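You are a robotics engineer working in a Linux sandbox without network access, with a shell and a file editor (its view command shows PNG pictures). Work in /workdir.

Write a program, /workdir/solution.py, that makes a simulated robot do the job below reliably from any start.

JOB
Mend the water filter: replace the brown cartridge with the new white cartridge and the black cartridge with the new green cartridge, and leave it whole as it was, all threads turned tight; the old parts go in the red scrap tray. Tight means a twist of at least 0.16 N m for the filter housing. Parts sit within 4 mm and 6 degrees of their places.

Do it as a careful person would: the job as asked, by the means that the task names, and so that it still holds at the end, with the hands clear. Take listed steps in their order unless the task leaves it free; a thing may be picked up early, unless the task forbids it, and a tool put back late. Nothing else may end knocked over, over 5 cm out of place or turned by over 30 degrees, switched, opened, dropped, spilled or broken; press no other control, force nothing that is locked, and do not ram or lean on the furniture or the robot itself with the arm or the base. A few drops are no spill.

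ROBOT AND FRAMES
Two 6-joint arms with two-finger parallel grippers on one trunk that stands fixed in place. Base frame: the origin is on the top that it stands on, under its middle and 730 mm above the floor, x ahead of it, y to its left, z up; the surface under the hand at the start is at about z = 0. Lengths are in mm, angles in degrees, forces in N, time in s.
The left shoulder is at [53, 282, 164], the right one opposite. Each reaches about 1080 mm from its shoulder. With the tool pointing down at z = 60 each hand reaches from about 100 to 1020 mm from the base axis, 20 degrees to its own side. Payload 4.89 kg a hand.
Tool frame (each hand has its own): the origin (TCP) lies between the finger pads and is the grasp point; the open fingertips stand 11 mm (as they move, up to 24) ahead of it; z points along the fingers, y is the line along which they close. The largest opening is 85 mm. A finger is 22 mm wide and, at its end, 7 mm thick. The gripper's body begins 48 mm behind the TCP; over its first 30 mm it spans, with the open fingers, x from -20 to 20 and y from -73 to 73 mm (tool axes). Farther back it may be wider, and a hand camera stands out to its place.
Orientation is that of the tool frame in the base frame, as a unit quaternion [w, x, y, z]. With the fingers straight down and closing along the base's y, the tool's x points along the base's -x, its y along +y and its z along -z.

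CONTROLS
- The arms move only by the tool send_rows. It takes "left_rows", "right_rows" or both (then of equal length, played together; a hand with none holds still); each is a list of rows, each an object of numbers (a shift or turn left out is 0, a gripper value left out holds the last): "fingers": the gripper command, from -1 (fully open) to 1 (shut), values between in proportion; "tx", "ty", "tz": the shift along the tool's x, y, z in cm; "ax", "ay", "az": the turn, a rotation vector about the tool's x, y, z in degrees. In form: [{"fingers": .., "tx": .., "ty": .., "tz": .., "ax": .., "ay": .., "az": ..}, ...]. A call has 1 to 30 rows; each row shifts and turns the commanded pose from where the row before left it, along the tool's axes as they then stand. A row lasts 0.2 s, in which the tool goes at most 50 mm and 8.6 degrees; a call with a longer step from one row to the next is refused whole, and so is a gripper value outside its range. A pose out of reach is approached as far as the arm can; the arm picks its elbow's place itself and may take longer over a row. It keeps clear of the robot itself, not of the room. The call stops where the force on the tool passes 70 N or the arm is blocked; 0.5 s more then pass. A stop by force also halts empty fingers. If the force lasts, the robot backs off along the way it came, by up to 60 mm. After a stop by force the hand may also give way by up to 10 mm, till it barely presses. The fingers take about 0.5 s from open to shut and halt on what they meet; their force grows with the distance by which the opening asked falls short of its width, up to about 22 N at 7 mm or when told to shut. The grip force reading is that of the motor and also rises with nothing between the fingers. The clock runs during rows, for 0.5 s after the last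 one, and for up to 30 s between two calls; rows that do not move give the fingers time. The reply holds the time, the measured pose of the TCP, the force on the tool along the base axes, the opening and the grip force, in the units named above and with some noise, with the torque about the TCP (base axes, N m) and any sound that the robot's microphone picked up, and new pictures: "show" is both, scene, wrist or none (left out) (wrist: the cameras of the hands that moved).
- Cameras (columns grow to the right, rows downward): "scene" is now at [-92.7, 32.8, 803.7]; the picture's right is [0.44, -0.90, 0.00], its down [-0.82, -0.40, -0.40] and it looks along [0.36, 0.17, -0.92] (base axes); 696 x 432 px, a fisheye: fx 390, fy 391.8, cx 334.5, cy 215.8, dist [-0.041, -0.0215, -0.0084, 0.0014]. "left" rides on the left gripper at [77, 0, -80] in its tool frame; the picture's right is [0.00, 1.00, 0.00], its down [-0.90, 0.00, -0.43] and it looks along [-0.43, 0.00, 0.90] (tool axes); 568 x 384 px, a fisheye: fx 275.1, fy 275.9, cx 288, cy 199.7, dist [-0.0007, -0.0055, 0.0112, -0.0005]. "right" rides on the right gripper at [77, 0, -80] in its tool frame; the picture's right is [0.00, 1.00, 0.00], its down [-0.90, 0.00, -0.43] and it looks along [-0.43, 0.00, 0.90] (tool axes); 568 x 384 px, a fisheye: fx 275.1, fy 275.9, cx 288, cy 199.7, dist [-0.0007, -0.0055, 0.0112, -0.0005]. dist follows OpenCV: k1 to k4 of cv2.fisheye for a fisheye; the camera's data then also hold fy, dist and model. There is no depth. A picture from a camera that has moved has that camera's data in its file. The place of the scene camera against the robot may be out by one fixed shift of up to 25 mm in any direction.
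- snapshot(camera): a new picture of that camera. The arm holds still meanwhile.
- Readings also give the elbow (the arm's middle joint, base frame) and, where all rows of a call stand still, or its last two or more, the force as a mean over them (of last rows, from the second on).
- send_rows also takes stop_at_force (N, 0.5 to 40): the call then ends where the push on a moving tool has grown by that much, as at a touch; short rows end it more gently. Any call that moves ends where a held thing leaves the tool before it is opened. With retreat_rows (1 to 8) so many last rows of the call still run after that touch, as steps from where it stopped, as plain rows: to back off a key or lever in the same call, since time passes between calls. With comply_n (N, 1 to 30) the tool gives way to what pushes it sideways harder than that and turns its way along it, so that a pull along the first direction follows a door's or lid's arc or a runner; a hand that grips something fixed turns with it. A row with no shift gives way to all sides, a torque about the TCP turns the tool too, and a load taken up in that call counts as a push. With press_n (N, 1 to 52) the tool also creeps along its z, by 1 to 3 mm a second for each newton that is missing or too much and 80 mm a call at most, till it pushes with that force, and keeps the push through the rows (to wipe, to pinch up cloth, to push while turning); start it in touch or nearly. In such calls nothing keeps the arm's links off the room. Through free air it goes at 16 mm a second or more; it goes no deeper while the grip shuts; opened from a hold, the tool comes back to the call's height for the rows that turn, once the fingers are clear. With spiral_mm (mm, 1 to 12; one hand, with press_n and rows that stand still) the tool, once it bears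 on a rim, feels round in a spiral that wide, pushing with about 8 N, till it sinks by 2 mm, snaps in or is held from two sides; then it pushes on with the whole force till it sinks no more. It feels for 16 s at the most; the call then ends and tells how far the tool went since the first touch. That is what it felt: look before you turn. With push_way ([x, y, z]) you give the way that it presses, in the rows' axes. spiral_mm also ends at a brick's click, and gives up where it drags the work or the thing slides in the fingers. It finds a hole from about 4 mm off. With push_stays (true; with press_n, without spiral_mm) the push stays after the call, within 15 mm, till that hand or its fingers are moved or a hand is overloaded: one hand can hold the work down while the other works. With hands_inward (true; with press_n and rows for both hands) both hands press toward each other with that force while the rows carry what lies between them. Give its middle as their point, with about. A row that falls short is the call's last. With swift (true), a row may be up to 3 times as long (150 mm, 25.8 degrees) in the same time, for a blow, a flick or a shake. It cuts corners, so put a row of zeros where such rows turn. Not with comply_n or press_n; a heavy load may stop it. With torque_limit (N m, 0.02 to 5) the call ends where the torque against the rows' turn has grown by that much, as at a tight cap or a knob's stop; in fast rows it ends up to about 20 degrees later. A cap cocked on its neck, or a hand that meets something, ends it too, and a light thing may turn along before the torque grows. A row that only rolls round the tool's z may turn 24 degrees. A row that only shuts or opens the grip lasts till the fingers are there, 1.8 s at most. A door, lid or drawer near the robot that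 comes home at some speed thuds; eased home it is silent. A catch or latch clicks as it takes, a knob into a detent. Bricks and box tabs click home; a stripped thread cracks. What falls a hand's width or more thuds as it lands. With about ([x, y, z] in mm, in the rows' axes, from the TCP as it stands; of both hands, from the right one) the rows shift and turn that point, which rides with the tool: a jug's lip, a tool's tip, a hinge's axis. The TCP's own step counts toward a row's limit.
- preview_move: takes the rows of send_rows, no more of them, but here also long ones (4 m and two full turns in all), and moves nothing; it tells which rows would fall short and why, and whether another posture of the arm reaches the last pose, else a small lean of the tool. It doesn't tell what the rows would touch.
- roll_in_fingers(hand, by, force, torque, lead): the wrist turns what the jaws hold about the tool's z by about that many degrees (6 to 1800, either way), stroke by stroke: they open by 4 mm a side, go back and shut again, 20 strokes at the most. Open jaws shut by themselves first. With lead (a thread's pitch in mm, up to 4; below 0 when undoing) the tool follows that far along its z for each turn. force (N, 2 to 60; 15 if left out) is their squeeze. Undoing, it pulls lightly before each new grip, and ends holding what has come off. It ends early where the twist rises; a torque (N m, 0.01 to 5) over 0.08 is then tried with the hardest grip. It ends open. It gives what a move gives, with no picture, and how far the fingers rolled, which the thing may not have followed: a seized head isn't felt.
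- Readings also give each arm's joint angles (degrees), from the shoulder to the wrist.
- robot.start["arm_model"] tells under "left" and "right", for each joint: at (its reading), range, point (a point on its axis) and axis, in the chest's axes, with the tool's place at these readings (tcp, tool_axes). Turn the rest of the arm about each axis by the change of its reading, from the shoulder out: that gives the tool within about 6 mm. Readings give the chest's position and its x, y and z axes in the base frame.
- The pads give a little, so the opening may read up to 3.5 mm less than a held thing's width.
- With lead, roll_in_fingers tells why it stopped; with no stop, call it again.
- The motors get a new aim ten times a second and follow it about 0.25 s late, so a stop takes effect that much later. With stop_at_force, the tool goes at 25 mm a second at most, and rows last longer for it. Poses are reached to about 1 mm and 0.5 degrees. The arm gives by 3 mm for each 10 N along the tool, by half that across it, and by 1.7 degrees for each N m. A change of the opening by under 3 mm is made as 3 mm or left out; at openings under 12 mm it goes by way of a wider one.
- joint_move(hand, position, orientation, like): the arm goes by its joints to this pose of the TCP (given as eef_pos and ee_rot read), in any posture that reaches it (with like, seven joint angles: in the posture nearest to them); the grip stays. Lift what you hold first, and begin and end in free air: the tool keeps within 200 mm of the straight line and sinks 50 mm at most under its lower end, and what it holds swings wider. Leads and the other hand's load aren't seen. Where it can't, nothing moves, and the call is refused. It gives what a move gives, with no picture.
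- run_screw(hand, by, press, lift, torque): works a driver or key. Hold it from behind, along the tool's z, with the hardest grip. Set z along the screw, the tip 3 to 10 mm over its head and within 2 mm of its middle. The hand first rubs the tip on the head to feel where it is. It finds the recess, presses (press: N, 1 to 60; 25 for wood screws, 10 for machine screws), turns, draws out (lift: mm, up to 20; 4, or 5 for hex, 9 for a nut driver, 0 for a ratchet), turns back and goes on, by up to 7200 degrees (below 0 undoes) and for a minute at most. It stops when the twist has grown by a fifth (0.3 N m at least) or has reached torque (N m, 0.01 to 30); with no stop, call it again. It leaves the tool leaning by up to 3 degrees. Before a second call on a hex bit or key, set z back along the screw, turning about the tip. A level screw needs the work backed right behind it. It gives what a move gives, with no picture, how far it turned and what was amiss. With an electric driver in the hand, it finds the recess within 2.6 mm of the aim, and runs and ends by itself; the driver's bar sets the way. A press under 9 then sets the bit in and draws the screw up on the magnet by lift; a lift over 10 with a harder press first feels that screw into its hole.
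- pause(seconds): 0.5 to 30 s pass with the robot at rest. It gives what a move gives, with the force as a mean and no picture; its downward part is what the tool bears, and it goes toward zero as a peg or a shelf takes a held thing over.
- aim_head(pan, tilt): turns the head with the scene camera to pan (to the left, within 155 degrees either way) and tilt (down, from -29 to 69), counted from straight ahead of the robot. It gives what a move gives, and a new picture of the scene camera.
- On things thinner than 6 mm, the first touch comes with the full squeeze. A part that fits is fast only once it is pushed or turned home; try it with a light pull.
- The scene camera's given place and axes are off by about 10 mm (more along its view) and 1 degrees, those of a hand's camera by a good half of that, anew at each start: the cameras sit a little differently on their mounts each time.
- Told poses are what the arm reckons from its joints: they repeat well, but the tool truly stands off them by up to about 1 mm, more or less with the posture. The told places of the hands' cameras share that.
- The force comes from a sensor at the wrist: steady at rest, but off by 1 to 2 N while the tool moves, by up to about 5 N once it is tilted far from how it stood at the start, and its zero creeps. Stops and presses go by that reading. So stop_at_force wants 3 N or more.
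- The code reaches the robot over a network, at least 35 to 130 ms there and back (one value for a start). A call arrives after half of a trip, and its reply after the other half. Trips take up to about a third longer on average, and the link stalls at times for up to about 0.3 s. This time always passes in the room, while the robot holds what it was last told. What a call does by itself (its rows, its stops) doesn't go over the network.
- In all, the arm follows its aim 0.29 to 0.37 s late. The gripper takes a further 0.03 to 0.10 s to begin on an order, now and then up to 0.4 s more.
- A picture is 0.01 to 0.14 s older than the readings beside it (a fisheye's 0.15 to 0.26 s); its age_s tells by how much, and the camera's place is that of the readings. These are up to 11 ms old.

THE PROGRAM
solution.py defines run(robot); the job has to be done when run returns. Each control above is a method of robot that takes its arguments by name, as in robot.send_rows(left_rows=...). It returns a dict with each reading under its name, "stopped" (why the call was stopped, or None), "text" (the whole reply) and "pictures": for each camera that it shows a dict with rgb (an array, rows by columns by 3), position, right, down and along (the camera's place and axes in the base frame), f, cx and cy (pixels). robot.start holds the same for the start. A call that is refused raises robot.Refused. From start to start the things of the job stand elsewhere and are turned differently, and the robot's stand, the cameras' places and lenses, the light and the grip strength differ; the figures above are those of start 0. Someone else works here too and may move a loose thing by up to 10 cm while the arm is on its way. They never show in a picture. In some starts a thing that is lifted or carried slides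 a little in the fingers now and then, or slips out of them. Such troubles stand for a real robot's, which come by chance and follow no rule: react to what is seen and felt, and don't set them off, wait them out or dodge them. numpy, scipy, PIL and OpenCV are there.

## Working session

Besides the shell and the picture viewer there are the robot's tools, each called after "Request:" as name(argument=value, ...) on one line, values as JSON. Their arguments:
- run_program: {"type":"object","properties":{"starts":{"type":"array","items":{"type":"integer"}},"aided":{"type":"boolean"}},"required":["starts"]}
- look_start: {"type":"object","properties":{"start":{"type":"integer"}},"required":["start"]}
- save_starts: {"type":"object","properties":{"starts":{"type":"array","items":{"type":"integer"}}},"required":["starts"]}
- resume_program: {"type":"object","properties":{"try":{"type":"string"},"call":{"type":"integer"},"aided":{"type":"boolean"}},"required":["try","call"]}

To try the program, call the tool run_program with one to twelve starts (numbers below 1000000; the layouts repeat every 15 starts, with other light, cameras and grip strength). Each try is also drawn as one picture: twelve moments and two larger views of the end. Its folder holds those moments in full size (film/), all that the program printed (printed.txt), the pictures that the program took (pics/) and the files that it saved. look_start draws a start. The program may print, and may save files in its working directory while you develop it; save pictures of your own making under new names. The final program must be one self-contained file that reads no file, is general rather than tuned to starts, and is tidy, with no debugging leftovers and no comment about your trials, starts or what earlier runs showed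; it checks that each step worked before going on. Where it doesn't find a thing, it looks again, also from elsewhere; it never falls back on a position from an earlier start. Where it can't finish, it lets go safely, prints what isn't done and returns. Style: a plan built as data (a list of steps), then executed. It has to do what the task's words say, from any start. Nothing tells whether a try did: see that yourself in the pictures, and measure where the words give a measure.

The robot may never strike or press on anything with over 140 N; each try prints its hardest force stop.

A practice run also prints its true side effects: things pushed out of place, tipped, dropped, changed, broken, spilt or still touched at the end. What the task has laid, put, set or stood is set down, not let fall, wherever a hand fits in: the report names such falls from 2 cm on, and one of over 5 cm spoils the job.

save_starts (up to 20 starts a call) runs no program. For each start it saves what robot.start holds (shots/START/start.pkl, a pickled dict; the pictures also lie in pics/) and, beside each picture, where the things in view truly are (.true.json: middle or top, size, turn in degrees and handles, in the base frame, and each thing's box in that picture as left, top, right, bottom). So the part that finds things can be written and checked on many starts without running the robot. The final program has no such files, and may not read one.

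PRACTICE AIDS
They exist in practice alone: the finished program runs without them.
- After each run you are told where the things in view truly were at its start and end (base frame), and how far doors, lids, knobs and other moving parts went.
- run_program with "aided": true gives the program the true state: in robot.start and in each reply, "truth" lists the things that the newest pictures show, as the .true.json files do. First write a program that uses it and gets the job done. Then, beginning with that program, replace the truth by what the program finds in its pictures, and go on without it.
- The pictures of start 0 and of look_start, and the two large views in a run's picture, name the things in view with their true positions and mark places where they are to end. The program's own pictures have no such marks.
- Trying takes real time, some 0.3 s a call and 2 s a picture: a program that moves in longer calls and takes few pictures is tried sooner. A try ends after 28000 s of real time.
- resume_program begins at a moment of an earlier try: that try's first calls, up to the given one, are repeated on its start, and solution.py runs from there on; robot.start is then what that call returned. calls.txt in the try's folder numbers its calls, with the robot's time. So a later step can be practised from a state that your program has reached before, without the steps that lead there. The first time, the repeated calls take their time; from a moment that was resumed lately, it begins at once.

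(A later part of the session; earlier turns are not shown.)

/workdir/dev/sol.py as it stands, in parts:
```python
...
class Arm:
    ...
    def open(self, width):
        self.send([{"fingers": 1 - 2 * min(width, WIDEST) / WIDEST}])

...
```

```bash
cd /workdir && sed -n 420,610p src/e_job.py
```

```text
            if not scene.calibrate(views):
                raise Setback("the views of the filter do not agree")
            return views

        leaflet_views = self.persist(lambda: self.find(scene.leaflet))[-1:]
        views = self.persist(calibrate)
        red, green, blue = scene.colours_inside(views).T
        self.sockets = {"brown": int(np.argmax(green - blue)), "black": int(np.argmin(red))}
        if self.sockets["brown"] == self.sockets["black"] or max(green - blue) < 6:
            raise Unfinished("the old cartridges cannot be told apart")
        for old, new in SWAPS:
            scene.cartridges[old], scene.cartridges[new] = cartridge(old), cartridge(new)
            scene.seat(scene.cartridges[old], self.sockets[old])
        scene.leaflet.lost = True
        self.search(leaflet_views, [scene.leaflet])
        self.search(views[:1], scene.missing())
        self.persist(lambda: self.find(*scene.missing()))

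    def reach_knob(self, piece, yaw):
        """Bring the open fingers round a housing's knob, from above or from the last stroke."""
        if norm(self.arm.pose[:3] - piece.at(0, 0, KNOB_GRIP)) > 8:
            self.approach(piece, np.r_[piece.at(0, 0, KNOB_GRIP), yaw, 0], KNOB_WIDTH)
        else:
            self.check(self.arm.turn(yaw - self.arm.pose[3], 20))
            if not self.scene.confirm(self.look(), piece):
                raise Setback(f"the {piece.name} is not where it was")
            self.arm.settle(np.r_[piece.at(0, 0, KNOB_GRIP), yaw, 0])

    def stroke(self, piece, by, step, **options):
        """Turn the housing along its thread; tells whether it went all the way."""
        start = self.arm.pose[3]
        arrived = self.arm.turn(by, step, LEAD, **options)
        piece.rise += LEAD * (self.arm.pose[3] - start) / 360
        return arrived

    def take(self, piece, goal):
        """A housing on a socket is undone stroke by stroke till a light pull lifts it."""
        if piece.socket is None or piece not in self.scene.housings:
            return super().take(piece, goal)
        for _ in range(8):
            self.reach_knob(piece, STROKE[0])
            self.grip(piece, KNOB_WIDTH)
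            if piece.rise > THREAD - 1 and self.pulls_free():
                return
            self.check(self.stroke(piece, STROKE[1] - STROKE[0], 15))
            if piece.rise > THREAD + 0.5 and self.pulls_free():
                return
            self.release()
        raise Unfinished(f"the {piece.name} does not come off")

    def pulls_free(self):
        """Pull lightly; tells whether the housing came along with no more than its weight."""
        start = self.arm.pose
        self.arm.rest()
        load = self.arm.force[2]
        if self.arm.move(raised(start, 8), step=1, stop_at_force=5):
            self.arm.rest()
            if load - self.arm.force[2] < 3.5:
                return True
        self.check()
        self.arm.move(start, step=1)
        return False

    def park(self, colour):
        self.bring(self.housing_of(colour), self.scene.on_board)

    def scrap(self, colour):
        """Stand the cartridge in the tray; one that lies in it out of reach may stay there."""
        piece = self.scene.cartridges[colour]
        try:
            self.bring(piece, self.scene.in_tray)
        except Unfinished:
            if self.held is not None or piece.lost or not self.scene.is_scrapped(piece):
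                raise

    def fit_new(self, new, old):
        self.bring(self.scene.cartridges[new], lambda piece: self.scene.on_socket(piece, self.sockets[old]))

    def cover(self, colour):
        self.bring(self.housing_of(colour), lambda piece: self.scene.on_socket(piece, self.sockets[colour]))

    def run_down(self, piece):
        """One stroke, slow over the thread's last part; tells whether the twist began to grow."""
        whole = STROKE[1] - STROKE[0]
        quick = np.clip((piece.rise - 1) / LEAD * 360, 0, whole)
        stopped = any(not self.stroke(piece, -by, step, torque_limit=0.1)
                      for by, step in ((quick, 12), (whole - quick, 3)) if by)
        self.check()
        return stopped

    def pull_up(self, piece, idle):
        """Turn on in small steps; tells whether the twist, over its idle reading, got to tight."""
        while self.arm.pose[3] > STROKE[0] - 10:
            self.check(self.stroke(piece, -2, 2))
            twist = self.arm.steady_twist() - idle
            if not 0.07 < twist < TIGHT:
                return twist >= TIGHT
        return False

    def tighten(self, colour):
        """Screw the housing down till it is tight; put it on anew where it binds too early."""
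        piece = self.housing_of(colour)

        def action():
            self.find(*self.scene.missing())
            if piece.socket != self.sockets[colour] or piece.rise > THREAD + 2:
                self.cover(colour)
            for _ in range(8):
                self.reach_knob(piece, STROKE[1])
                idle = self.arm.steady_twist()
                self.grip(piece, KNOB_WIDTH)
                tight = self.run_down(piece) and self.pull_up(piece, idle)
                self.release()
                if tight and self.scene.confirm(self.look(), piece) and piece.rise < 2:
                    return self.back_off()
                if tight:
                    self.cover(colour)
            raise Unfinished(f"the {piece.name} does not become tight")

        self.persist(action)

    def restore_leaflet(self):
        def action():
            self.find(self.scene.leaflet)
            if abs(self.leaflet_shift) > 15:
                self.slide_leaflet(-self.leaflet_shift)
            if abs(self.leaflet_shift) > 15:
                raise Setback("the leaflet is not back in its place")

        self.persist(action)

    def inspect(self):
        """From clear of the work, see that the old cartridges are still in the tray."""
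        def action():
            self.travel(OVER_TRAY)
            self.look()
            strays = [old for old, _ in SWAPS if not self.scene.is_scrapped(self.scene.cartridges[old])]
            for old in strays:
                self.scrap(old)
            if strays:
                raise Setback("an old cartridge was not in the tray")

        self.persist(action)

    def let_go_safely(self):
        """Stand a load on the board, or else lower it till it bears; then open and rise."""
        with contextlib.suppress(Setback, Unfinished):
            if self.held is not None:
                self.set_down(self.held, self.scene.on_board(self.held))
        if self.held is not None:
            self.arm.move(raised(self.arm.pose, 30 - self.arm.pose[2]), step=4, stop_at_force=TOUCH)
        self.release()
        self.back_off()
        with contextlib.suppress(Setback, Unfinished):
            self.restore_leaflet()
            self.travel(OVER_BOARD)


SWAPS = [("brown", "white"), ("black", "green")]

PLAN = [("move the left arm out of the way", Job.clear_left_arm),
        ("survey the table", Job.survey)]
for _old, _new in SWAPS:
    PLAN += [(f"unscrew the housing of the {_old} cartridge and stand it by", Job.park, _old),
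             (f"put the {_old} cartridge in the scrap tray", Job.scrap, _old),
             (f"fit the {_new} cartridge", Job.fit_new, _new, _old),
             (f"put the housing over the {_new} cartridge", Job.cover, _old),
             (f"tighten the housing of the {_new} cartridge", Job.tighten, _old)]
PLAN += [("put the leaflet back if it was slid aside", Job.restore_leaflet),
         ("take the hand clear and look the work over", Job.inspect)]


def run(robot):
    job = Job(robot)
    for done, (title, step, *arguments) in enumerate(PLAN):
        try:
            step(job, *arguments)
        except (Unfinished, Setback, robot.Refused) as trouble:
            print(f"Could not {title}: {trouble}.")
            print("Not done: " + "; ".join(entry[0] for entry in PLAN[done:]) + ".")
            job.let_go_safely()
            return
    print("The filter is mended.")
```

```bash
cd /workdir && cat src/c_scene.py src/d_arm.py
```

```text
# ---------------------------------------------------------------------------------------------
# What is known of the table
# ---------------------------------------------------------------------------------------------

RESTING = (12, 12, 0, 0, 0, 4)    # how a thing that rests may differ from where it is thought to be
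ROUGHLY = (12, 12, 8, 1, 1, 4)    # and how it may seem to, before the camera is calibrated
SEATED = (3, 3, 4, 0, 0, 0)       # and how one on a socket may
FALLEN = (12, 12, 3, 3, 3, 4)     # and one that has fallen over, perhaps onto something
SLIDING = (5, 1, 5, 0.5, 5, 0.5)  # and how a held thing may, along and about the tool's axes
GRIPPED = (0.7, 0.7, 0.7, 0.3, 0.3, 0.3)    # or one that has not slid
BORNE_OUT = 0.5                   # the share of its silhouette that shows a thing to be there
ENOUGH = 25                       # points of a silhouette that must be in view to tell


# Where a piece may be stood: on what, at which spots of it and at what cost, and on which socket.
Goal = collections.namedtuple("Goal", "support spots costs socket")


def grid(xs, ys, step, turns):
    """Frames on a grid between these limits, with each of the turns (rotation matrices)."""
    places = np.stack(np.meshgrid(np.arange(*xs, step), np.arange(*ys, step)), -1).reshape(-1, 2)
    frames = np.tile(np.eye(4), (len(turns), len(places), 1, 1))
    frames[:, :, :3, :3] = np.array(turns)[:, None]
    frames[:, :, :2, 3] = places
    return frames.reshape(-1, 4, 4)


def yaws(limit, step):
    return [rigid(turn=yaw * UP)[:3, :3] for yaw in np.arange(-limit, limit + 1, step)]


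def gap_to(bodies, points):
    return np.min([body.distance(points) for body in bodies], 0)


class Scene:
    """The things and their places, kept up to date from the pictures."""

    def __init__(self):
        self.mount, self.spreads = np.zeros(7), ROUGHLY
        self.board, self.leaflet, self.tray, self.filter = board(), leaflet(), tray(), filter_base()
        self.housings = [housing(f"housing {k + 1}") for k in range(len(SOCKETS))]
        self.cartridges = {}
        for socket, piece in enumerate(self.housings):
            piece.socket = socket

    @property
    def pieces(self):
        return self.housings + list(self.cartridges.values())

    def known(self, without=()):
        things = [self.board, self.leaflet, self.tray, self.filter] + self.pieces
        return [thing for thing in things if thing.frame is not None and thing not in without]

    def seated(self):
        return [piece for piece in self.pieces if piece.socket is not None]

    def loose(self, *without):
        return [piece for piece in self.pieces if piece.socket is None and piece not in without]

    def socket_frame(self, socket, rise=0.0):
        return rigid((0, SOCKETS[socket], DECK + rise))

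    def seat(self, piece, socket, rise=0.0):
        piece.socket, piece.rise = socket, rise
        piece.frame, piece.lost = self.filter.frame @ self.socket_frame(socket, rise), False

    def seat_rise(self, piece):
        """How far over the deck the piece's foot rests when it is put on a socket."""
        return THREAD if piece in self.housings else 0.0

    def notice_socket(self, piece):
        foot = carried(inv(self.filter.frame), piece.at(0, 0, 0))
        near = [k for k, y in enumerate(SOCKETS) if np.hypot(foot[0], foot[1] - y) < 6]
        piece.socket = near[0] if near and piece.lean < 6 else None
        piece.rise = foot[2] - DECK

    def move(self, thing, frame):
        thing.frame, thing.lost = frame, False
        for piece in self.seated() if thing is self.filter else ():
            self.seat(piece, piece.socket, piece.rise)

    def stand_in(self, thing):
        """A copy of the thing to try places with, the filter's with its housings; and all else."""
        body, members = copy.copy(thing), [thing]
        if thing is self.filter:
            for socket, piece in enumerate(self.housings):
                if piece.socket is None:
                    body.parts = body.parts + [seal(socket)]
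                else:
                    members.append(piece)
                    body.parts = body.parts + [part.moved(self.socket_frame(socket, piece.rise))
                                               for part in piece.parts]
        return body, self.known(members)

    def leeway(self, body):
        return FALLEN if isinstance(body, Piece) and body.fallen else self.spreads

    def ground(self, places):
        """The height of what lies under each place."""
        heights = np.zeros(len(places))
        for thing, top in zip((self.board, self.tray, self.filter), BOARD_TOP + np.r_[0, TRAY_FLOOR, DECK]):
            if thing.frame is not None:
                heights[thing.distance(np.c_[places[:, :2], np.full(len(places), top - 0.5)]) < 0] = top
        return heights

    def socket_frames(self, piece):
        """For each socket that is free for the piece, the frames at which it may sit on it."""
        rivals = self.housings if piece in self.housings else self.pieces
        taken = {rival.socket for rival in rivals if rival is not piece}
        rises = np.linspace(0, THREAD if piece in self.housings else SPIGOT, 3)
        for socket in set(range(len(SOCKETS))) - taken:
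            yield self.filter.frame @ [self.socket_frame(socket, rise) for rise in rises]

    def loose_frames(self, view, piece):
        """The frames in view at which the piece may stand; then lie; then lean on something."""
        others, two_ended = self.known([piece]), piece in self.housings
        for lean in (0, 90, 65, 42) + ((115, 138) if two_ended else ()):
            sweep = 1 if lean == 0 else 180 if lean == 90 and not two_ended else 360
            turns = np.array([rigid(turn=yaw * UP) @ rigid(turn=(0, lean, 0)) for yaw in range(0, sweep, 15)])
            frames = grid((230, 760), (-650, 650), 10 if lean == 90 else 6, [np.eye(3)])
            middles = frames[:, :3, 3]
            middles[:, 2] = self.ground(middles) + piece.depth(turns[0, :3, 2])
            free = (gap_to(others, middles) > piece.radius - 4) & ~view.hidden(middles, [view.hand] + others)
            frames = (frames[free, None] @ turns).reshape(-1, 4, 4)
            if lean % 90:
                upward = frames[:, :3, 2] * np.sign(90 - lean)
                gaps = [gap_to(others, frames[:, :3, 3] + k * piece.length * upward) for k in (0.15, 0.4)]
                frames = frames[abs(np.min(gaps, 0) - piece.radius) < 8]
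            yield frames @ rigid((0, 0, -piece.length / 2))

    def search(self, view, thing):
        """Look for the thing all over the view; tells whether it was found."""
        if thing is self.board:
            return self.try_frames(view, thing, grid((380, 580), (-200, 200), 12, yaws(20, 2)), 12)
        if thing is self.leaflet:
            frames = grid((100, 300), (-320, 320), 12, yaws(21, 3))
            return self.try_frames(view, thing, frames, 12, all_round=True)
        if not isinstance(thing, Piece):
            frames = grid((330, 630), (-500, 520), 10, yaws(40, 5) if thing is self.filter else yaws(90, 10))
            return self.try_frames(view, thing, rigid(BOARD_TOP * UP) @ frames, 8)
        found = (any(self.try_frames(view, thing, frames, 6, SEATED) for frames in self.socket_frames(thing))
                 or any(self.try_frames(view, thing, frames, 6, all_round=True)
                        for frames in self.loose_frames(view, thing)))
        if found:
            self.notice_socket(thing)
        return found

    def try_frames(self, view, thing, frames, margin, spreads=None, all_round=False):
        """Fit the thing at the likeliest of the frames; it takes the best that is borne out."""
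        body, others = self.stand_in(thing)
        found = []
        for body.frame in likely_frames(view, body, frames, margin):
            outline = fit(view, body, others, spreads or self.leeway(body))
            support = (outline.support_all_round if all_round else outline.support)(body.frame)
            if outline.expected >= ENOUGH and support > BORNE_OUT:
                found.append((outline.matches(body.frame).sum(), body.frame))
        if found:
            self.move(thing, max(found, key=lambda pair: pair[0])[1])
        return bool(found)

    def in_view(self, view, thing, share=0.0):
        """Whether enough of the thing's silhouette should show to tell where it is."""
        outline = Outline(view, *self.stand_in(thing), 1)
        return outline.expected >= ENOUGH and outline.share_in_view >= share

    def track(self, view, thing, dead_band=0.0):
        """Tells whether the thing is there; refines its place if it shows so many pixels off."""
        body, others = self.stand_in(thing)
        outline = fit(view, body, others, self.leeway(body))
        if outline.expected < ENOUGH or outline.support(body.frame) < BORNE_OUT:
            return False
        if np.percentile(abs(outline.misfit(thing.frame)[2]), 90) >= dead_band:
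            self.move(thing, body.frame)
        return True

    def calibrate(self, views):
        """Find the camera's true place on the hand from views of the filter from several sides."""
        body, others = self.stand_in(self.filter)
        outlines = []
        for view in views:
            near = self.filter.frame @ grid((-36, 37), (-36, 37), 4, [np.eye(3)])
            for body.frame in likely_frames(view, body, near, 5, count=1):
                outlines.append(fit(view, body, others, ROUGHLY, (10, 6, 3)))
        x, y, _ = self.filter.middle
        body.frame = rigid((x, y, BOARD_TOP), UP * bearing(self.filter.frame[:3, 0]))
        for tolerance in (8, 2, 1, 0.6):
            adjust(body, outlines, RESTING, tolerance, MOUNT_SPREAD)
            outlines = [Outline(view, body, others, 3) for view in views] if tolerance < 8 else outlines
        self.move(self.filter, body.frame)
        self.spreads = RESTING
        return min(outline.support(body.frame) for outline in outlines) > BORNE_OUT

    def colours_inside(self, views):
        """For each housing, the colour of its cartridge where the glass reflects little."""
        colours = []
        for piece in self.housings:
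            core = carried(piece.frame, list(itertools.product((-7, 0, 7), (-7, 0, 7), range(30, 91, 6))))
            screens = self.known([piece]) + [Body("cap", piece.tinted(), piece.frame)]
            samples = []
            for view in views:
                rgb, inside = view.read(view.rgb, core)
                slanted = unit(view.eye - core)[:, 2] < np.cos(np.radians(28))
                samples.append(rgb.T[inside & slanted & ~view.hidden(core, [view.hand] + screens)])
            colours.append(np.median(np.vstack(samples), 0))
        return np.array(colours)

    def missing(self):
        return [thing for thing in [self.filter, self.leaflet, self.tray, self.board] + self.pieces
                if thing.lost]

    def review(self, view, held):
        """Follow up whatever the view shows to have been moved."""
        for thing in [self.filter, self.tray, self.leaflet] + self.loose(held):
            if not thing.lost and self.in_view(view, thing, 0.35) and not self.track(view, thing, 5):
                self.search(view, thing)

    def confirm(self, view, piece, least=BORNE_OUT):
        """Measure the piece by itself; it counts as lost if less of it is borne out than the least."""
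        if piece.socket is not None:
            self.track(view, self.filter)
        elif piece.fallen:
            shifts = itertools.product(range(-12, 13, 4), repeat=3)
            self.try_frames(view, piece, np.array([rigid(shift) for shift in shifts]) @ piece.frame, 4)
        body, others = self.stand_in(piece)
        outline = fit(view, body, others, self.leeway(body) if piece.socket is None else SEATED)
        if outline.support(body.frame) >= BORNE_OUT:
            self.move(piece, body.frame)
            self.notice_socket(piece)
        elif outline.expected >= ENOUGH and outline.support(body.frame) < least:
            piece.lose()
        return not piece.lost

    def track_held(self, view, piece, tool):
        """Follow the piece if it has plainly slid down or swung between the fingers."""
        body, others = self.stand_in(piece)
        pivot, axes = tool[:3, 3], tool[:3, :3]
        still = fit(view, body, others, GRIPPED, (4, 2.5), axes)
        if still.support(body.frame) > 0.75:
            return
        best, frame = still.evidence(body.frame) + 12, piece.frame
        for drop, swing in itertools.product(range(-8, 33, 8), (0, -10, 10)):
            body.frame = rigid(pivot, swing * axes[:, 1]) @ rigid(-pivot - drop * UP) @ piece.frame
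            slid = fit(view, body, others, SLIDING, (14, 7, 4, 2.5), axes)
            if slid.support(body.frame) > 0.6 and slid.evidence(body.frame) > best:
                best, frame = slid.evidence(body.frame), body.frame
        self.move(piece, frame)

    def is_at(self, piece, goal):
        if goal.socket is not None:
            return piece.socket == goal.socket and piece.rise < self.seat_rise(piece) + 6
        if goal.support is self.tray:
            return self.is_scrapped(piece)
        return piece.lean < 6 and piece.socket is None

    def is_scrapped(self, piece):
        x, y, _ = carried(inv(self.tray.frame), piece.middle)
        return abs(x) < TRAY_HALF[0] - 15 and abs(y) < TRAY_HALF[1] - 15

    def has_room(self, piece, shift):
        """Whether the piece, pushed along by the shift, would be well on the board and meet nothing."""
        gaps = [(gap_to(self.known([piece]), balls[:, :3]) - balls[:, 3]).min()
                for balls in (piece.balls(piece.frame), piece.balls(rigid(shift) @ piece.frame))]
        place = carried(inv(self.board.frame), piece.middle + shift)[:2]
        return gaps[1] > min(gaps[0], 0) - 4 and np.all(abs(place) < np.array(BOARD_HALF) - 25)

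    def sheathed(self, piece, socket):
        """How far the piece must rise from the socket to come clear of what is inside it."""
        if socket is None:
            return 0
        return CARTRIDGE_LENGTH - THREAD if piece in self.housings else SPIGOT

    def free_spots(self, piece, support, half, height, away_from=None):
        """A goal made of the spots on the support that leave the piece and the arm the most room."""
        reach = np.array(half) - piece.radius - 14
        xs, ys = (np.linspace(-limit, limit, 1 + int(2 * limit / 25)) for limit in reach)
        spots = np.array(list(itertools.product(xs, ys, [height])))
        places = carried(support.frame, spots)
        others = self.known([piece, support, self.board])
        gaps = np.min([gap_to(others, places + UP * z) for z in (20, 60, 110)], 0) - piece.radius
        edge = (reach - abs(spots[:, :2])).min(1)
        costs = (np.maximum(70 - gaps, 0) ** 2 / 60 + np.maximum(25 - edge, 0) / 5
                 + norm((places - piece.middle)[:, :2], axis=1) / 25)
        if support is self.board:
            from_above = np.c_[places + UP * piece.length, np.zeros((len(places), 2))]
            costs += np.maximum(20 - clearances(from_above, hand_balls(0), [self.leaflet]).min(0), 0) ** 2
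        if away_from is not None:
            costs += np.maximum(200 - norm(places - away_from.middle, axis=1), 0)
        best = [k for k in np.argsort(costs) if gaps[k] > 10][:24]
        if not best:
            raise Unfinished(f"there is no free spot for the {piece.name}")
        return Goal(support, spots[best], costs[best], None)

    def on_board(self, piece, away_from=None):
        return self.free_spots(piece, self.board, np.array(BOARD_HALF) - 20, BOARD_TOP, away_from)

    def in_tray(self, piece):
        return self.free_spots(piece, self.tray, TRAY_HALF, TRAY_FLOOR)

    def on_socket(self, piece, socket):
        spot = (0, SOCKETS[socket], DECK + self.seat_rise(piece))
        return Goal(self.filter, np.array([spot]), np.zeros(1), socket)


# ---------------------------------------------------------------------------------------------
# Moving
# ---------------------------------------------------------------------------------------------

WIDEST = 85.0
ROWS_PER_CALL = 30


class Unfinished(Exception):
    """The job cannot go on."""


class Setback(Exception):
    """A move went wrong, but the step can be tried anew."""


def told_frame(reply, side):
    w, x, y, z = reply[side + "_ee_rot"]
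    frame = rigid(reply[side + "_eef_pos"])
    frame[:3, :3] = Rotation.from_quat([x, y, z, w]).as_matrix()
    return frame


def pose_of(frame):
    pitch = np.degrees(np.arctan2(frame[2, 0], -frame[2, 2]))
    return np.r_[frame[:3, 3], bearing(frame[:3, 1]) - 90, pitch]


def steps(start, frames):
    """The shift and the turn, in the tool's axes, from each frame to the next."""
    changes = inv([start, *frames[:-1]]) @ frames
    return changes[:, :3, 3], Rotation.from_matrix(changes[:, :3, :3]).as_rotvec(degrees=True)


def rows_through(start, frames):
    shifts, turns = steps(start, frames)
    return [dict(zip(("tx", "ty", "tz", "ax", "ay", "az"), row))
            for row in np.c_[shifts / 10, turns].round(5).tolist()]


class Arm:
    """The right arm. Pose is where it is meant to be; aim is the frame that its rows start from."""

    def __init__(self, robot):
        self.robot, self.reply = robot, robot.start
        self.aim = self.frame
        self.pose = pose_of(self.aim)

    @property
    def frame(self):
        return told_frame(self.reply, "right")

    @property
    def opening(self):
        return self.reply["right_gripper_width"]

    @property
    def force(self):
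        return np.array(self.reply["right_force"])

    @property
    def twist(self):
        """The torque against a clockwise turn of the hand."""
        return self.reply["right_wrist_torque"][2]

    def send(self, rows, **options):
        self.reply = self.robot.send_rows(right_rows=rows, **options)

    def rest(self, **options):
        self.send([{}] * 2, **options)

    def steady_twist(self):
        readings = []
        for _ in range(2):
            self.rest()
            readings.append(self.twist)
        return np.mean(readings)

    def picture(self):
        self.rest(show="wrist")
        return self.reply["pictures"]["right"]

    def open(self, width):
        self.send([{"fingers": 1 - 2 * min(width, WIDEST) / WIDEST}])

    def shut(self):
        self.send([{"fingers": 1}])

    def follow(self, poses, **options):
        """Go through the poses, one to a row; tells whether the hand got to the last."""
        for first in range(0, len(poses), ROWS_PER_CALL):
            part = poses[first:first + ROWS_PER_CALL]
            frames = tool_frame(part)
            self.send(rows_through(self.aim, frames), **options)
            if self.reply["stopped"] or norm(self.frame[:3, 3] - part[-1, :3]) > 15:
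                self.locate(np.vstack([self.pose, part]))
                return False
            self.pose, self.aim = part[-1], frames[-1]
        return True

    def locate(self, path):
        """Find where on the path the hand has stopped."""
        poses = np.vstack([path[:1]] + [between(a, b, 0.25, 0.25) for a, b in zip(path, path[1:])])
        offsets = inv(self.frame) @ tool_frame(poses)
        errors = norm(offsets[:, :3, 3], axis=1) + 40 * norm(offsets[:, :3, :3] - np.eye(3), axis=(1, 2))
        self.pose = poses[errors.argmin()].copy()
        self.aim = tool_frame(self.pose)
        if errors.min() > 4:
            self.rebase()

    def rebase(self):
        """Where the hand has drifted off its aim, count the next rows from where it stands."""
        (shift,), (turn,) = steps(self.aim, [self.frame])
        if norm(shift) > 2 or norm(turn) > 0.5:
            self.aim, pose = self.frame, pose_of(self.frame)
            pose[3] += 360 * round((self.pose[3] - pose[3]) / 360)
            self.pose = pose

    def move(self, pose, step=30, turn=7.5, **options):
        return self.follow(between(self.pose, pose, step, turn), **options)

    def settle(self, pose, point=(0, 0, 0)):
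        """Go to a pose close by, and work off most of what a point of the tool stands beside it."""
        self.move(pose, step=10)
        for _ in range(3):
            error = carried(self.frame, point) - carried(tool_frame(pose), point)
            if norm(error[:2]) < 0.6 and abs(error[2]) < 0.9:
                return
            self.aim = rigid(error / 2) @ self.aim
            self.move(pose)

    def turn(self, by, step, lead=0.0, **options):
        """Turn the upright hand anticlockwise, rising by the lead for each full turn."""
        return self.move(self.pose + [0, 0, lead * by / 360, by, 0], turn=step, **options)

    def raise_left(self):
        """Lift the left hand high over its side of the table; returns the room that it takes."""
        start = told_frame(self.reply, "left")
        swing = min(3.0, self.reply["left_joint angles"][0])
        goal = carried(rigid(SHOULDER * [1, -1, 0], -swing * UP), (377, -WRIST_SIDE, 630))
        rows = rows_through(start, tool_frame(between(pose_of(start), np.r_[goal, 0, 0], 35, 7.5)))
        for first in range(0, len(rows), ROWS_PER_CALL):
            self.reply = self.robot.send_rows(left_rows=rows[first:first + ROWS_PER_CALL])
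        place = self.reply["left_eef_pos"]
        if place[2] < 550:
            raise Unfinished("the left hand is in the way")
        return Body("left hand", [Slab((-110, -80, -20), (60, 160, 400))], rigid(place))
```

```bash
cd /workdir && cat src/b_vision.py; cat dev/debug.py dev/x_drops.py dev/x_lay.py dev/ed.py; tail -20 solution.py
```

```text
# ---------------------------------------------------------------------------------------------
# Seeing
# ---------------------------------------------------------------------------------------------

# The mixes of red, green and blue in which a tint stands out; its hue, saturation and brightness.
TINTS = {
    "blue": ([(-0.5, -0.5, 1.0)], (190, 250), (0.22, 1.0), (25, 256)),
    "green": ([(-0.5, 1.0, -0.5)], (95, 175), (0.3, 1.0), (25, 256)),
    "red": ([(1.0, -0.5, -0.5)], (-25, 20), (0.45, 1.0), (35, 256)),
    "brown": ([(0.0, 1.0, -1.0)], (15, 60), (0.2, 1.0), (45, 256)),
    "white": ([(0.3, 0.4, 0.3)], (0, 360), (0.0, 0.33), (95, 256)),
    "grey": ([(0.0, 0.0, 1.0)], (0, 360), (0.0, 0.4), (55, 256)),
    "black": ([(-1.0, 0.45, 0.0), (0.0, 0.0, -0.55)], (0, 360), (0.0, 1.0), (0, 125)),
    "dark": ([(-0.3, -0.4, -0.3)], (0, 360), (0.0, 1.0), (0, 190)),
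}
FIELD_OF_VIEW = np.radians(58)    # from the camera's axis
CONTRAST = 15.0                   # the step in a tint's mix that makes a plain edge
MOUNT_SPREAD = (7, 7, 14, 0.7, 0.7, 0.7, 0.5)


class View:
    """A picture of the hand's camera.

    The mount, shared by all views, corrects the camera's told place: a shift, a turn, and the
    pixels by which edges appear farther out than they are.
    """

    def __init__(self, picture, hand, mount):
        self.lens, self.hand, self.mount = picture, hand, mount
        self.told = rigid(picture["position"])
        axes = np.array([picture["right"], picture["down"], picture["along"]]).T
        self.told[:3, :3] = Rotation.from_matrix(axes).as_matrix()
        self.rgb = cv2.GaussianBlur(np.float32(picture["rgb"]), (0, 0), 0.7)
        self.layers = {}

    @property
    def frame(self):
        return self.told @ rigid(self.mount[:3], self.mount[3:6])

    @property
    def eye(self):
        return self.frame[:3, 3]

    def layer(self, tint):
        """Two pictures in one: how strong the tint's weakest mix is, and whether the colour fits it."""
        if tint not in self.layers:
            mixes, hues, saturations, values = TINTS[tint]
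            hue, saturation, value = cv2.split(cv2.cvtColor(self.rgb, cv2.COLOR_RGB2HSV))
            fits = (((hue - hues[0]) % 360 <= hues[1] - hues[0])
                    & (saturations[0] <= saturation) & (saturation <= saturations[1])
                    & (values[0] <= value) & (value <= values[1]))
            self.layers[tint] = np.dstack([(self.rgb @ np.float32(mixes).T).min(-1), np.float32(fits)])
        return self.layers[tint]

    def read(self, layer, points):
        """The layer's values where the points appear, and which of them are in the picture."""
        x, y, z = np.moveaxis(carried(inv(self.frame), points), -1, 0)
        off_axis = np.hypot(x, y) + 1e-9
        angle = np.arctan2(off_axis, z)
        scale = angle * np.polyval([*self.lens["dist"][::-1], 1], angle ** 2) / off_axis
        columns = self.lens["cx"] + self.lens["f"] * scale * x
        rows = self.lens["cy"] + self.lens["fy"] * scale * y
        height, width = layer.shape[:2]
        inside = ((angle < FIELD_OF_VIEW) & (columns > 2) & (columns < width - 3)
                  & (rows > 2) & (rows < height - 3))
        values = [map_coordinates(plane, [rows, columns], order=1) for plane in cv2.split(layer)]
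        return np.array(values), inside

    def hidden(self, points, bodies, tints=None):
        """Which points lie behind one of the bodies, or, with their tints, merge with one."""
        eye = self.eye
        covered = np.zeros(len(points), bool)
        for body in bodies:
            for part, back in body.solids():
                run = part.hit(carried(back, eye), (points - eye) @ back[:3, :3].T)
                alike = tints is not None and (tints == part.tint) | (tints == part.blends)
                covered |= run < np.where(alike, np.inf, 0.99)
        return covered


class Outline:
    """The points of a body's silhouette that a view should show, and the edges found near them."""

    def __init__(self, view, body, others, reach):
        self.view = view
        eye, focus = view.eye, view.lens["f"]
        spacing = max(2.5, 3 * norm(body.middle - eye) / focus)
        found = []
        for part in body.tinted():
            frame = body.frame @ part.frame
            points, outwards, shown = part.outline(carried(inv(frame), [eye]),
                                                   max(spacing, part.half.max() / 20))
            points, outwards = carried(frame, points[shown]), outwards[shown] @ frame[:3, :3].T
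            apart = np.unique(np.round(unit(points - eye) * focus / 3), return_index=True, axis=0)[1]
            points, outwards = points[apart], outwards[apart]
            pixels = outwards * norm(points - eye, axis=1, keepdims=True) / focus
            found.append((points, pixels, *self.find_edges(part.tint, points, pixels, reach),
                          np.full(len(points), part.tint)))
        points, pixels, offsets, inside, tints = map(np.concatenate, zip(*found))
        bare = ~view.hidden(points + 2 * pixels, [body], tints)
        clear = (bare & inside & ~view.hidden(points + 2 * pixels, [view.hand] + others, tints)
                 & ~view.hidden(points - 2 * pixels, [view.hand] + others))
        self.expected, self.share_in_view = int(clear.sum()), clear.sum() / max(bare.sum(), 1)
        camera = inv(view.frame)
        ways = unit(pixels @ camera[:2, :3].T)
        self.due = ways[clear].T @ ways[clear] + np.eye(2)
        clear &= np.isfinite(offsets)
        self.ways = ways[clear]
        self.points = carried(inv(body.frame), points[clear])
        self.edges = carried(camera, (points + offsets[:, None] * pixels)[clear])
        self.slopes = (pixels / np.sum(pixels ** 2, 1, keepdims=True))[clear] @ camera[:3, :3].T

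    def find_edges(self, tint, points, pixels, reach):
        """How many pixels out from each point the tint ends: NaN where it does not within reach."""
        places = np.arange(-reach - 3, reach + 1.1, 0.5)
        lines = points[:, None] + places[:, None] * pixels[:, None]
        (mix, fits), inside = self.view.read(self.view.layer(tint), lines)
        fall = mix[:, 3:-2] - mix[:, 5:]
        before, here, after = fall[:, :-2], fall[:, 1:-1], fall[:, 2:]
        places = places[5:-2]
        tinted = np.maximum(fits[:, :-7], fits[:, 2:-5]) > 0.5
        peaks = tinted & (here >= before) & (here > after) & (here > 3)
        strength = np.where(peaks & inside[:, 7:], here * (1 - 0.6 * (places / (reach + 1)) ** 2), 0)
        best = np.arange(len(points)), strength.argmax(1)
        bend = np.minimum(before[best] - 2 * here[best] + after[best], -1e-6)
        offsets = places[best[1]] + 0.25 * (before[best] - after[best]) / bend
        return np.where(strength[best] > 0, offsets, np.nan), inside[:, len(places) // 2 + 6]

    def misfit(self, frame):
        """For the body at this frame: its points, the pixels per mm there, and their errors."""
        camera = self.view.frame
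        points, slopes = carried(frame, self.points), self.slopes @ camera[:3, :3].T
        errors = np.sum((points - carried(camera, self.edges)) * slopes, 1) + self.view.mount[6]
        return points, slopes, errors

    def matches(self, frame):
        """Which points of the silhouette the picture bears out."""
        return abs(self.misfit(frame)[2]) < 1.3

    def support(self, frame):
        return self.matches(frame).sum() / (self.expected + 5)

    def evidence(self, frame):
        """Points that are borne out, less half of those that are not."""
        return 1.5 * self.matches(frame).sum() - 0.5 * self.expected

    def support_all_round(self, frame):
        """A stricter measure, which two long edges alone or a mostly hidden body can't meet."""
        ways = self.ways[self.matches(frame)]
        weakest = np.linalg.eigvals(inv(self.due) @ ways.T @ ways).real.min()
        return min(weakest + 0.1, self.support(frame) * self.share_in_view)


def adjust(body, outlines, spreads, tolerance, mount_spreads=(0,) * 7, axes=np.eye(3)):
    """Move the body, and the camera on its mount, till the outlines lie on their edges.

    The spreads tell how far it may plausibly shift along the axes and turn about them.
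    """
    spreads = np.r_[spreads, mount_spreads]
    total = np.zeros(13)
    for _ in range(6):
        pivot = body.middle
        rows, errors = [], []
        for outline in outlines:
            points, slopes, error = outline.misfit(body.frame)
            camera = outline.view.frame
            rows.append(np.c_[slopes @ axes, np.radians(np.cross(points - pivot, slopes)) @ axes,
                              -slopes @ camera[:3, :3],
                              -np.radians(np.cross(points - camera[:3, 3], slopes)) @ camera[:3, :3],
                              np.ones(len(points))] * spreads)
            errors.append(error)
        rows, errors = np.vstack(rows), np.concatenate(errors)
        weighted = rows.T / (1 + (errors / tolerance) ** 2) / (2 * tolerance) ** 2
        step = -np.linalg.solve(weighted @ rows + np.eye(13), weighted @ errors + total)
        total += step
        step *= spreads
        body.frame = rigid(pivot + axes @ step[:3], axes @ step[3:6]) @ rigid(-pivot) @ body.frame
        outlines[0].view.mount += step[6:]


def fit(view, body, others, spreads, reaches=(10, 6, 4, 2.5), axes=np.eye(3)):
    """Draw the body onto the edges near it; returns its last outline."""
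    for reach in reaches:
        outline = Outline(view, body, others, reach)
        adjust(body, [outline], spreads, reach / 4, axes=axes)
    return outline


def likely_frames(view, body, frames, margin, count=5):
    """Those of the frames at which the body's silhouette best parts its tints from the rest."""
    def placed(points):
        return points @ frames[:, :3, :3].transpose(0, 2, 1) + frames[:, None, :3, 3]

    parts = sorted(body.tinted(), key=lambda part: -part.half.prod())
    fitting = 0
    for part in (part for part in parts if part.tint != "dark"):
        (_, fits), inside = view.read(view.layer(part.tint), placed(part.probes()))
        fitting = fitting + np.sum(fits * inside, 1) / (inside.sum(1) + 0.5)
    frames = frames[fitting >= 0.45 * fitting.max(initial=0.1)]
    gains, weights = np.zeros(len(frames)), np.full(len(frames), 5)
    for part in parts:
        eyes = np.einsum("nji,nj->ni", frames[:, :3, :3], view.eye - frames[:, :3, 3])
        points, outwards, shown = part.outline(carried(inv(part.frame), eyes), 3 * margin)
        layer = view.layer(part.tint)
        (inner, fits), _ = view.read(layer, placed(carried(part.frame, points - margin * outwards)))
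        (outer, _), inside = view.read(layer, placed(carried(part.frame, points + margin * outwards)))
        gains = gains + np.sum(np.tanh((inner - outer) / CONTRAST) * fits * (shown & inside), 1)
        weights = weights + np.sum(shown, 1)
        order = np.argsort(-gains / weights)[:3000]
        frames, gains, weights = frames[order], gains[order], weights[order]
    frames, best = frames[gains / weights > 0.1], []
    while len(frames) and len(best) < count:
        best.append(frames[0])
        middles = placed([body.centre])[:, 0]
        frames = frames[(norm(middles - middles[0], axis=1) > 5 * margin)
                        | (np.sum(frames[:, :3, :3] * frames[0, :3, :3], (1, 2)) < 2.5)]
    return best


# ---- debugging (not part of the final program)
import time as _time, traceback as _tb
np.set_printoptions(suppress=True, precision=1, linewidth=220)
_LOG = open("log.txt", "w", buffering=1)
_S = {"calls": 0, "depth": 0}
def _log(*a): print("  " * _S["depth"] + " ".join(str(x) for x in a), file=_LOG)
def _short(a):
    if isinstance(a, Body): return a.name
    if isinstance(a, np.ndarray): return str(a) if a.size < 8 else "[..]"
    if isinstance(a, (float, np.floating)): return "%.1f" % a
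    if isinstance(a, tuple) and not isinstance(a, Goal): return "(" + ", ".join(map(_short, a)) + ")"
    return str(a) if isinstance(a, (str, int, bool, np.bool_, type(None))) else type(a).__name__
def _wrap(cls, name, after=False):
    f = getattr(cls, name)
    def g(self, *a, **k):
        if not after: _log(name.upper(), *map(_short, a))
        _S["depth"] += 1; t = _time.process_time()
        try: r = f(self, *a, **k)
        except Exception as e:
            _S["depth"] -= 1; _log("!!", name, type(e).__name__, e); raise
        _S["depth"] -= 1
        if after: _log(name, *map(_short, a), "->", _short(r), "cpu %.1f" % (_time.process_time() - t))
        return r
    setattr(cls, name, g)
for _n in ("travel", "find", "approach", "grip", "release", "lift", "set_down", "lower", "back_off", "bring", "slide_leaflet"): _wrap(Worker, _n)
for _n in ("best_grasp",): _wrap(Worker, _n, True)
for _n in ("reach_knob", "pulls_free", "run_down", "pull_up", "let_go_safely"): _wrap(Job, _n)
for _n in ("search", "calibrate"): _wrap(Scene, _n, True)
_send = Arm.send
def _dsend(self, rows, **o):
    _send(self, rows, **o); r = self.reply; _S["reply"] = r
    ex = [x for x in r["text"].split("\n") if not x.startswith(("left_", "right_", "chest", "head pan", "clock")) and "joints allow" not in x and x != r["stopped"]]
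    _S["calls"] += 1
    if not (ex or r["stopped"] or o or len(rows) > 2 or "fingers" in rows[0] or abs(self.twist) > 0.1 or norm(self.force) > 3): return
    if o.get("show") and not ex: return _log("> t%.1f" % r["clock"], "picture", pose_of(self.frame))
    _log("> t%.1f" % r["clock"], len(rows), o or "", pose_of(self.frame), "F", self.force, "T %.3f" % self.twist, "w", self.opening, (r["stopped"] or "").split(";")[0].replace("(right hand)", "").replace("the force on the tool changed by as much as was asked", "touch")[:150], ex or "")
Arm.send = _dsend
def _err(thing):
    names = {"filter": "water filter base", "scrap tray": "red scrap tray", "leaflet": "filter leaflet"}
    n = "filter housing" if thing.name.startswith("housing") else names.get(thing.name, thing.name)
    T = [t for t in _S.get("reply", {}).get("truth") or [] if t["name"] == n and "centre" in t]
    if not T: return ""
    if thing.name == "leaflet": return "err %s yaw %s" % ((thing.middle - T[0]["centre"])[:2], T[0]["yaw"])
    m = thing.at(0, 21, 63) if thing.name == "filter" else thing.middle
    t = min(T, key=lambda t: norm(m - t["centre"]))
    return "err %s tilt %s" % ((m - t["centre"])[:3 if isinstance(thing, Piece) else 2], t["tilt"]) + (" yaw %s" % t["yaw"] if thing.name == "filter" else "")
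_fit = fit
def fit(view, body, *a, **k):
    o = _fit(view, body, *a, **k); _S["fit"] = "n%d s%.2f" % (o.expected, o.support(body.frame)); return o
def _seen(name):
    f = getattr(Scene, name)
    def g(self, view, thing, *a, **k):
        was = thing.middle; _S["fit"] = ""
        if name == "track_held":
            o = Outline(view, *self.stand_in(thing), 2.5); s0 = " (still n%d s%.2f)" % (o.expected, o.support(thing.frame))
        r = f(self, view, thing, *a, **k)
        if name == "track_held": _S["fit"] += s0
        if name != "track" or r is False or (r and (not a or norm(thing.middle - was) > 0)):
            _log(name, thing.name, r, _S["fit"], thing.middle, "d", thing.middle - was, _err(thing), "lean %.1f rise %.1f" % (thing.lean, thing.rise) if isinstance(thing, Piece) else "yaw %.1f" % bearing(thing.frame[:3, 0]))
        return r
    setattr(Scene, name, g)
for _n in ("track", "confirm", "track_held"): _seen(_n)
def _step(title, f):
    def g(job, *a):
        _log("=====", title, "t", job.arm.reply["clock"], "cpu %.0f" % _time.process_time()); _S["job"] = job
        r = f(job, *a)
        if f.__name__ == "survey": _log("mount", job.scene.mount.round(2).tolist(), job.sockets, [(t.name, t.middle) for t in job.scene.known()])
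        return r
    return g
PLAN = [(t, _step(t, f), *a) for t, f, *a in PLAN]
import pickle as _pk
_V = []
_view = Worker.view
def _dview(self):
    try: return _view(self)
    finally:
        r = self.arm.reply
        _V.append(dict(t=r["clock"], told=r["pictures"]["right"]["position"], tool=self.arm.frame, opening=self.arm.opening, mount=self.scene.mount, truth=r.get("truth"), held=self.held and self.held.name,
                       things={t.name: (t.frame.copy(), getattr(t, "socket", None), getattr(t, "rise", 0)) for t in self.scene.known()}))
Worker.view = _dview
_run = run
def run(robot):
    try: _run(robot)
    except Exception: _log(_tb.format_exc()); raise
    finally: _pk.dump(_V, open("views.pkl", "wb"))
    _log("END cpu %.0f" % _time.process_time())


# ---- staged random drops (not part of the final program)
_rng = np.random.default_rng()
_D = {"left": None, "n": 0}
_grip = Worker.grip
def _xgrip(self, piece, width):
    _grip(self, piece, width)
    _D["left"] = _rng.uniform(12, 420) if _rng.random() < 0.5 and not piece.fallen and _D["n"] < 4 and _D.get("last") is not piece else None
Worker.grip = _xgrip
_follow = Arm.follow
def _xfollow(self, poses, **o):
    job = _S.get("job")
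    if job is None or job.held is None or _D["left"] is None: return _follow(self, poses, **o)
    run = np.cumsum(norm(np.diff(np.vstack([self.pose, poses])[:, :3], axis=0), axis=1))
    if run[-1] < _D["left"] or len(poses) > 28:
        _D["left"] -= run[-1]; return _follow(self, poses, **o)
    k = int(np.searchsorted(run, _D["left"])); _D["left"] = None; _D["n"] += 1; _D["last"] = job.held
    P = poses[:k + 2]; rows = rows_through(self.aim, tool_frame(P))
    for r in rows[k:]: r["fingers"] = 1 - 2 * (job.width + 14) / WIDEST
    _log("######## drop", job.held.name, "foot", carried(tool_frame(poses[k]) @ job.in_hand, (0, 0, 0)))
    self.send(rows); self.locate(np.vstack([self.pose, P])); self.rest(); self.rest()
    return False
Arm.follow = _xfollow
_search = Scene.search
def _xsearch(self, view, thing):
    r = _search(self, view, thing)
    if isinstance(thing, Piece) or thing.name == "leaflet":
        n = {"leaflet": "filter leaflet"}.get(thing.name, "filter housing" if thing in self.housings else thing.name)
        T = [(t["centre"], t["tilt"]) for t in _S["reply"].get("truth") or [] if t["name"] == n and (n != "filter housing" or abs(t["centre"][2] - 111) > 1)]
        _log("   @@", r and (thing.middle, round(getattr(thing, "lean", 0))), "truth", T)
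    return r
Scene.search = _xsearch


# ---- staged: a piece is toppled beside the filter (not part of the final program)
_rng = np.random.default_rng()
def _stage(job):
    sc, arm = job.scene, job.arm
    job.park("brown")
    for n in range(3):
        piece = sc.housings[0] if n % 2 == 0 else sc.cartridges["white"]
        for _ in range(200):
            side, way = _rng.choice([-1, -1, 1]), _rng.choice([-1, 1])
            spot = np.array([side * (48 + piece.radius + _rng.uniform(5, 12)), _rng.uniform(-60, 90) - way * 90, 0])
            foot = sc.filter.at(*spot)
            line = foot + np.outer(np.linspace(-70, 190, 14), (0, way, 0)) + 60 * UP
            top = np.r_[foot + (0, -way * (piece.radius + 25), piece.length + 8), 0, 0]
            goal = Goal(sc.board, carried(inv(sc.board.frame), [foot]), np.zeros(1), None)
            if (gap_to([p for p in sc.loose(piece)], line).min() > 45 and np.isfinite(job.cramping(np.array([top, top + (0, way * 85, 0, 0, 0)]), 0, piece)).all()
                    and job.best_grasp(piece, goal)[0] is not None): break
        _log("######## stage", piece.name, spot, way)
        job.bring(piece, lambda _: goal)
        arm.shut(); job.travel(top); arm.move(top + (0, way * 85, 0, 0, 0), step=8); arm.move(raised(arm.pose, 90)); arm.open(60)
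        piece.lose()
        job.bring(piece, sc.on_board)
        print("recovered", piece.name, spot.round(), way)
    job.restore_leaflet()
PLAN = PLAN[:2] + [("stage", _step("stage", _stage))]
for _n in ("work_free",): _wrap(Worker, _n)
_search = Scene.search
def _xsearch(self, view, thing):
    r = _search(self, view, thing)
    if isinstance(thing, Piece):
        n = "filter housing" if thing in self.housings else thing.name
        T = [(t["centre"], t["tilt"]) for t in _S["reply"].get("truth") or [] if t["name"] == n and (n != "filter housing" or abs(t["centre"][2] - 111) > 1)]
        _log("   @@", r and (thing.middle, round(getattr(thing, "lean", 0)), round(bearing(thing.axis))), "truth", T)
    return r
Scene.search = _xsearch
def sub(path, *pairs):
    s=open('/workdir/'+path).read()
    for a,b in pairs:
        assert s.count(a)==1, (path, a, s.count(a))
        s=s.replace(a,b)
    open('/workdir/'+path,'w').write(s)
def cut(path, a, b, new):
    s=open('/workdir/'+path).read()
    assert s.count(a)==1, (path, a, s.count(a))
    i=s.index(a); j=s.index(b,i+1) if b else len(s)
    open('/workdir/'+path,'w').write(s[:i]+new+s[j:])
    job = Job(robot)
    for done, (title, step, *arguments) in enumerate(PLAN):
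        try:
            step(job, *arguments)
        except (Unfinished, Setback, robot.Refused) as trouble:
            print(f"Could not {title}: {trouble}.")
            print("Not done: " + "; ".join(entry[0] for entry in PLAN[done:]) + ".")
            job.let_go_safely()
            return
    print("The filter is mended.")


def run(robot):
    np.set_printoptions(suppress=True, precision=0)
    arm = Arm(robot); arm.raise_left()
    for p in ((447, -303, 330, -75, 0), (449, -303, 330, -75, 45), (449, -303, 330, -75, 90), (449, -303, 200, -75, 90), (449, -303, 160, -75, 90)):
        arm.move(np.array(p, float)); r = arm.reply
        print(p, r["right_joint angles"], r["right_elbow"], r["stopped"], arm_balls(np.array([p], float))[1][0, [-9, -4]])
    robot.aim_head(pan=-50, tilt=55)
    arm.rest(show="scene")
```

Request:
run_program(starts=[85], aided=true)

```text
start 85: the program ran to its end; ended at 15 s after 8 calls; force stops 0; side effects: none; picture: runs/031_start85/film.png
truly, at the start (base frame, mm): white cartridge middle [435.0, -245.0, 60.0], turned 93.0 degrees; green cartridge middle [438.0, -183.0, 60.0], turned -15.0 degrees; pink cartridge middle [475.0, 125.0, 96.0], turned 90.0 degrees; filter housing middle [475.0, -55.0, 111.0], turned 90.0 degrees; filter housing middle [475.0, 35.0, 111.0], turned 90.0 degrees; filter housing middle [475.0, 125.0, 111.0], turned 90.0 degrees; brown cartridge middle [475.0, -55.0, 96.0], turned 90.0 degrees; black cartridge middle [475.0, 35.0, 96.0], turned 90.0 degrees; purifier scrap top [475.0, 370.0, 16.0], turned 90.0 degrees; water filter base middle [475.0, 56.0, 75.0], turned 90.0 degrees; red scrap tray middle [475.0, 370.0, 30.0], turned 90.0 degrees; grey board middle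 [475.0, 55.0, 10.0], turned 90.0 degrees; filter leaflet middle [174.0, -16.0, 133.0], turned 85.0 degrees
truly, at the end (base frame, mm): white cartridge middle [435.0, -245.0, 60.0], turned 93.0 degrees; green cartridge middle [438.0, -183.0, 60.0], turned -15.0 degrees; pink cartridge middle [475.0, 125.0, 96.0], turned 90.0 degrees; filter housing middle [475.0, -55.0, 111.0], turned 90.0 degrees; filter housing middle [475.0, 35.0, 111.0], turned 90.0 degrees; filter housing middle [475.0, 125.0, 111.0], turned 90.0 degrees; brown cartridge middle [475.0, -55.0, 96.0], turned 90.0 degrees; black cartridge middle [475.0, 35.0, 96.0], turned 90.0 degrees; purifier scrap top [475.0, 370.0, 16.0], turned 90.0 degrees; lime middle [420.0, -630.0, 111.0], turned 100.0 degrees; kumquat middle [340.0, -630.0, 105.0], turned 87.0 degrees; filter leaflet middle [206.0, -24.0, 133.0], turned 93.0 degrees; water filter base middle [475.0, 56.0, 75.0], turned 90.0 degrees; grey board middle [475.0, 55.0, 10.0], turned 90.0 degrees; sponge middle [400.0, -720.0, 106.0]
(447, -303, 330, -75, 0) [-2.6, -15.1, 0.0, 105.4, 90.4, 90.0, 72.5] [-50.2, -408.0, 574.0] None [[ 347. -299.  572.   45.]
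 [ 472. -304.  572.   45.]]
(449, -303, 330, -75, 45) [-24.2, -8.2, 0.0, 102.5, 62.2, 56.8, 41.0] [8.0, -389.0, 585.1] None [[ 416. -434.  555.   45.]
 [ 513. -477.  488.   45.]]
(449, -303, 330, -75, 90) [-31.3, 11.4, 0.0, 101.1, 22.7, 46.2, 0.3] [136.2, -458.0, 581.1] None [[ 512. -537.  430.   45.]
 [ 512. -537.  305.   45.]]
(449, -303, 200, -75, 90) [-31.2, 21.3, 0.0, 110.4, 41.5, 46.3, 0.2] [196.1, -494.0, 560.0] None [[ 512. -537.  300.   45.]
 [ 512. -537.  175.   45.]]
(449, -303, 160, -75, 90) [-31.2, 25.3, 0.0, 112.1, 47.4, 46.2, 0.2] [219.1, -507.9, 547.9] None [[ 512. -537.  260.   45.]
 [ 512. -537.  135.   45.]]
```

```bash
cd /workdir && ls runs/031_start85 runs/031_start85/pics runs/031_start85/film; python3 - <<'E'
import pickle,json
d=pickle.load(open('shots/0/start.pkl','rb'))
print(json.dumps(d['arm_model']['right'],indent=0)[:2500].replace('\n',' '))
E
```

```text
runs/031_start85:
calls.txt
film
film.png
pics
printed.txt
solution.py

runs/031_start85/film:
00_0s.png
01_0s.png
02_5s.png
03_5s.png
04_11s.png
05_11s.png
06_14s.png
07_14s.png
08_15s.png
09_15s.png
10_15s.png
11_15s.png

runs/031_start85/pics:
000_left.json
000_left.png
000_right.json
000_right.png
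000_scene.json
000_scene.png
009_scene.json
009_scene.png
010_scene.json
010_scene.png
{ "at": [ 8.52, 7.15, 0.0, 84.64, 91.85, 90.0, 8.52 ], "range": [ [ -170.0, 170.0 ], [ -95.0, 112.0 ], [ 0.0, 0.0 ], [ 2.0, 164.0 ], [ -66.0, 273.0 ], [ -170.0, 170.0 ], [ -175.0, 175.0 ] ], "point": [ [ 60.0, -420.0, 0.0 ], [ 39.6, -283.5, 0.0 ], [ 39.6, -283.5, 0.0 ], [ 111.3, -405.2, 421.7 ], [ 498.8, -347.2, 409.5 ], [ 480.0, -221.6, 409.5 ], [ 579.0, -206.8, 309.6 ] ], "axis": [ [ 0.0, 0.0, 1.0 ], [ -0.1482, 0.989, 0.0 ], [ 0.0, 0.0, 0.0 ], [ -0.1482, 0.989, 0.0 ], [ 0.1482, -0.989, 0.0 ], [ -0.989, -0.1482, -0.001 ], [ 0.001, 0.0001, -1.0 ] ], "slides": [ false, false, false, false, false, false, false ], "tcp": [ 579.1, -206.7, 167.5 ], "tool_axes": [ [ -1.0, 0.0, -0.001 ], [ 0.0, 1.0, 0.0001 ], [ 0.001, 0.0001, -1.0 ] ] }
```

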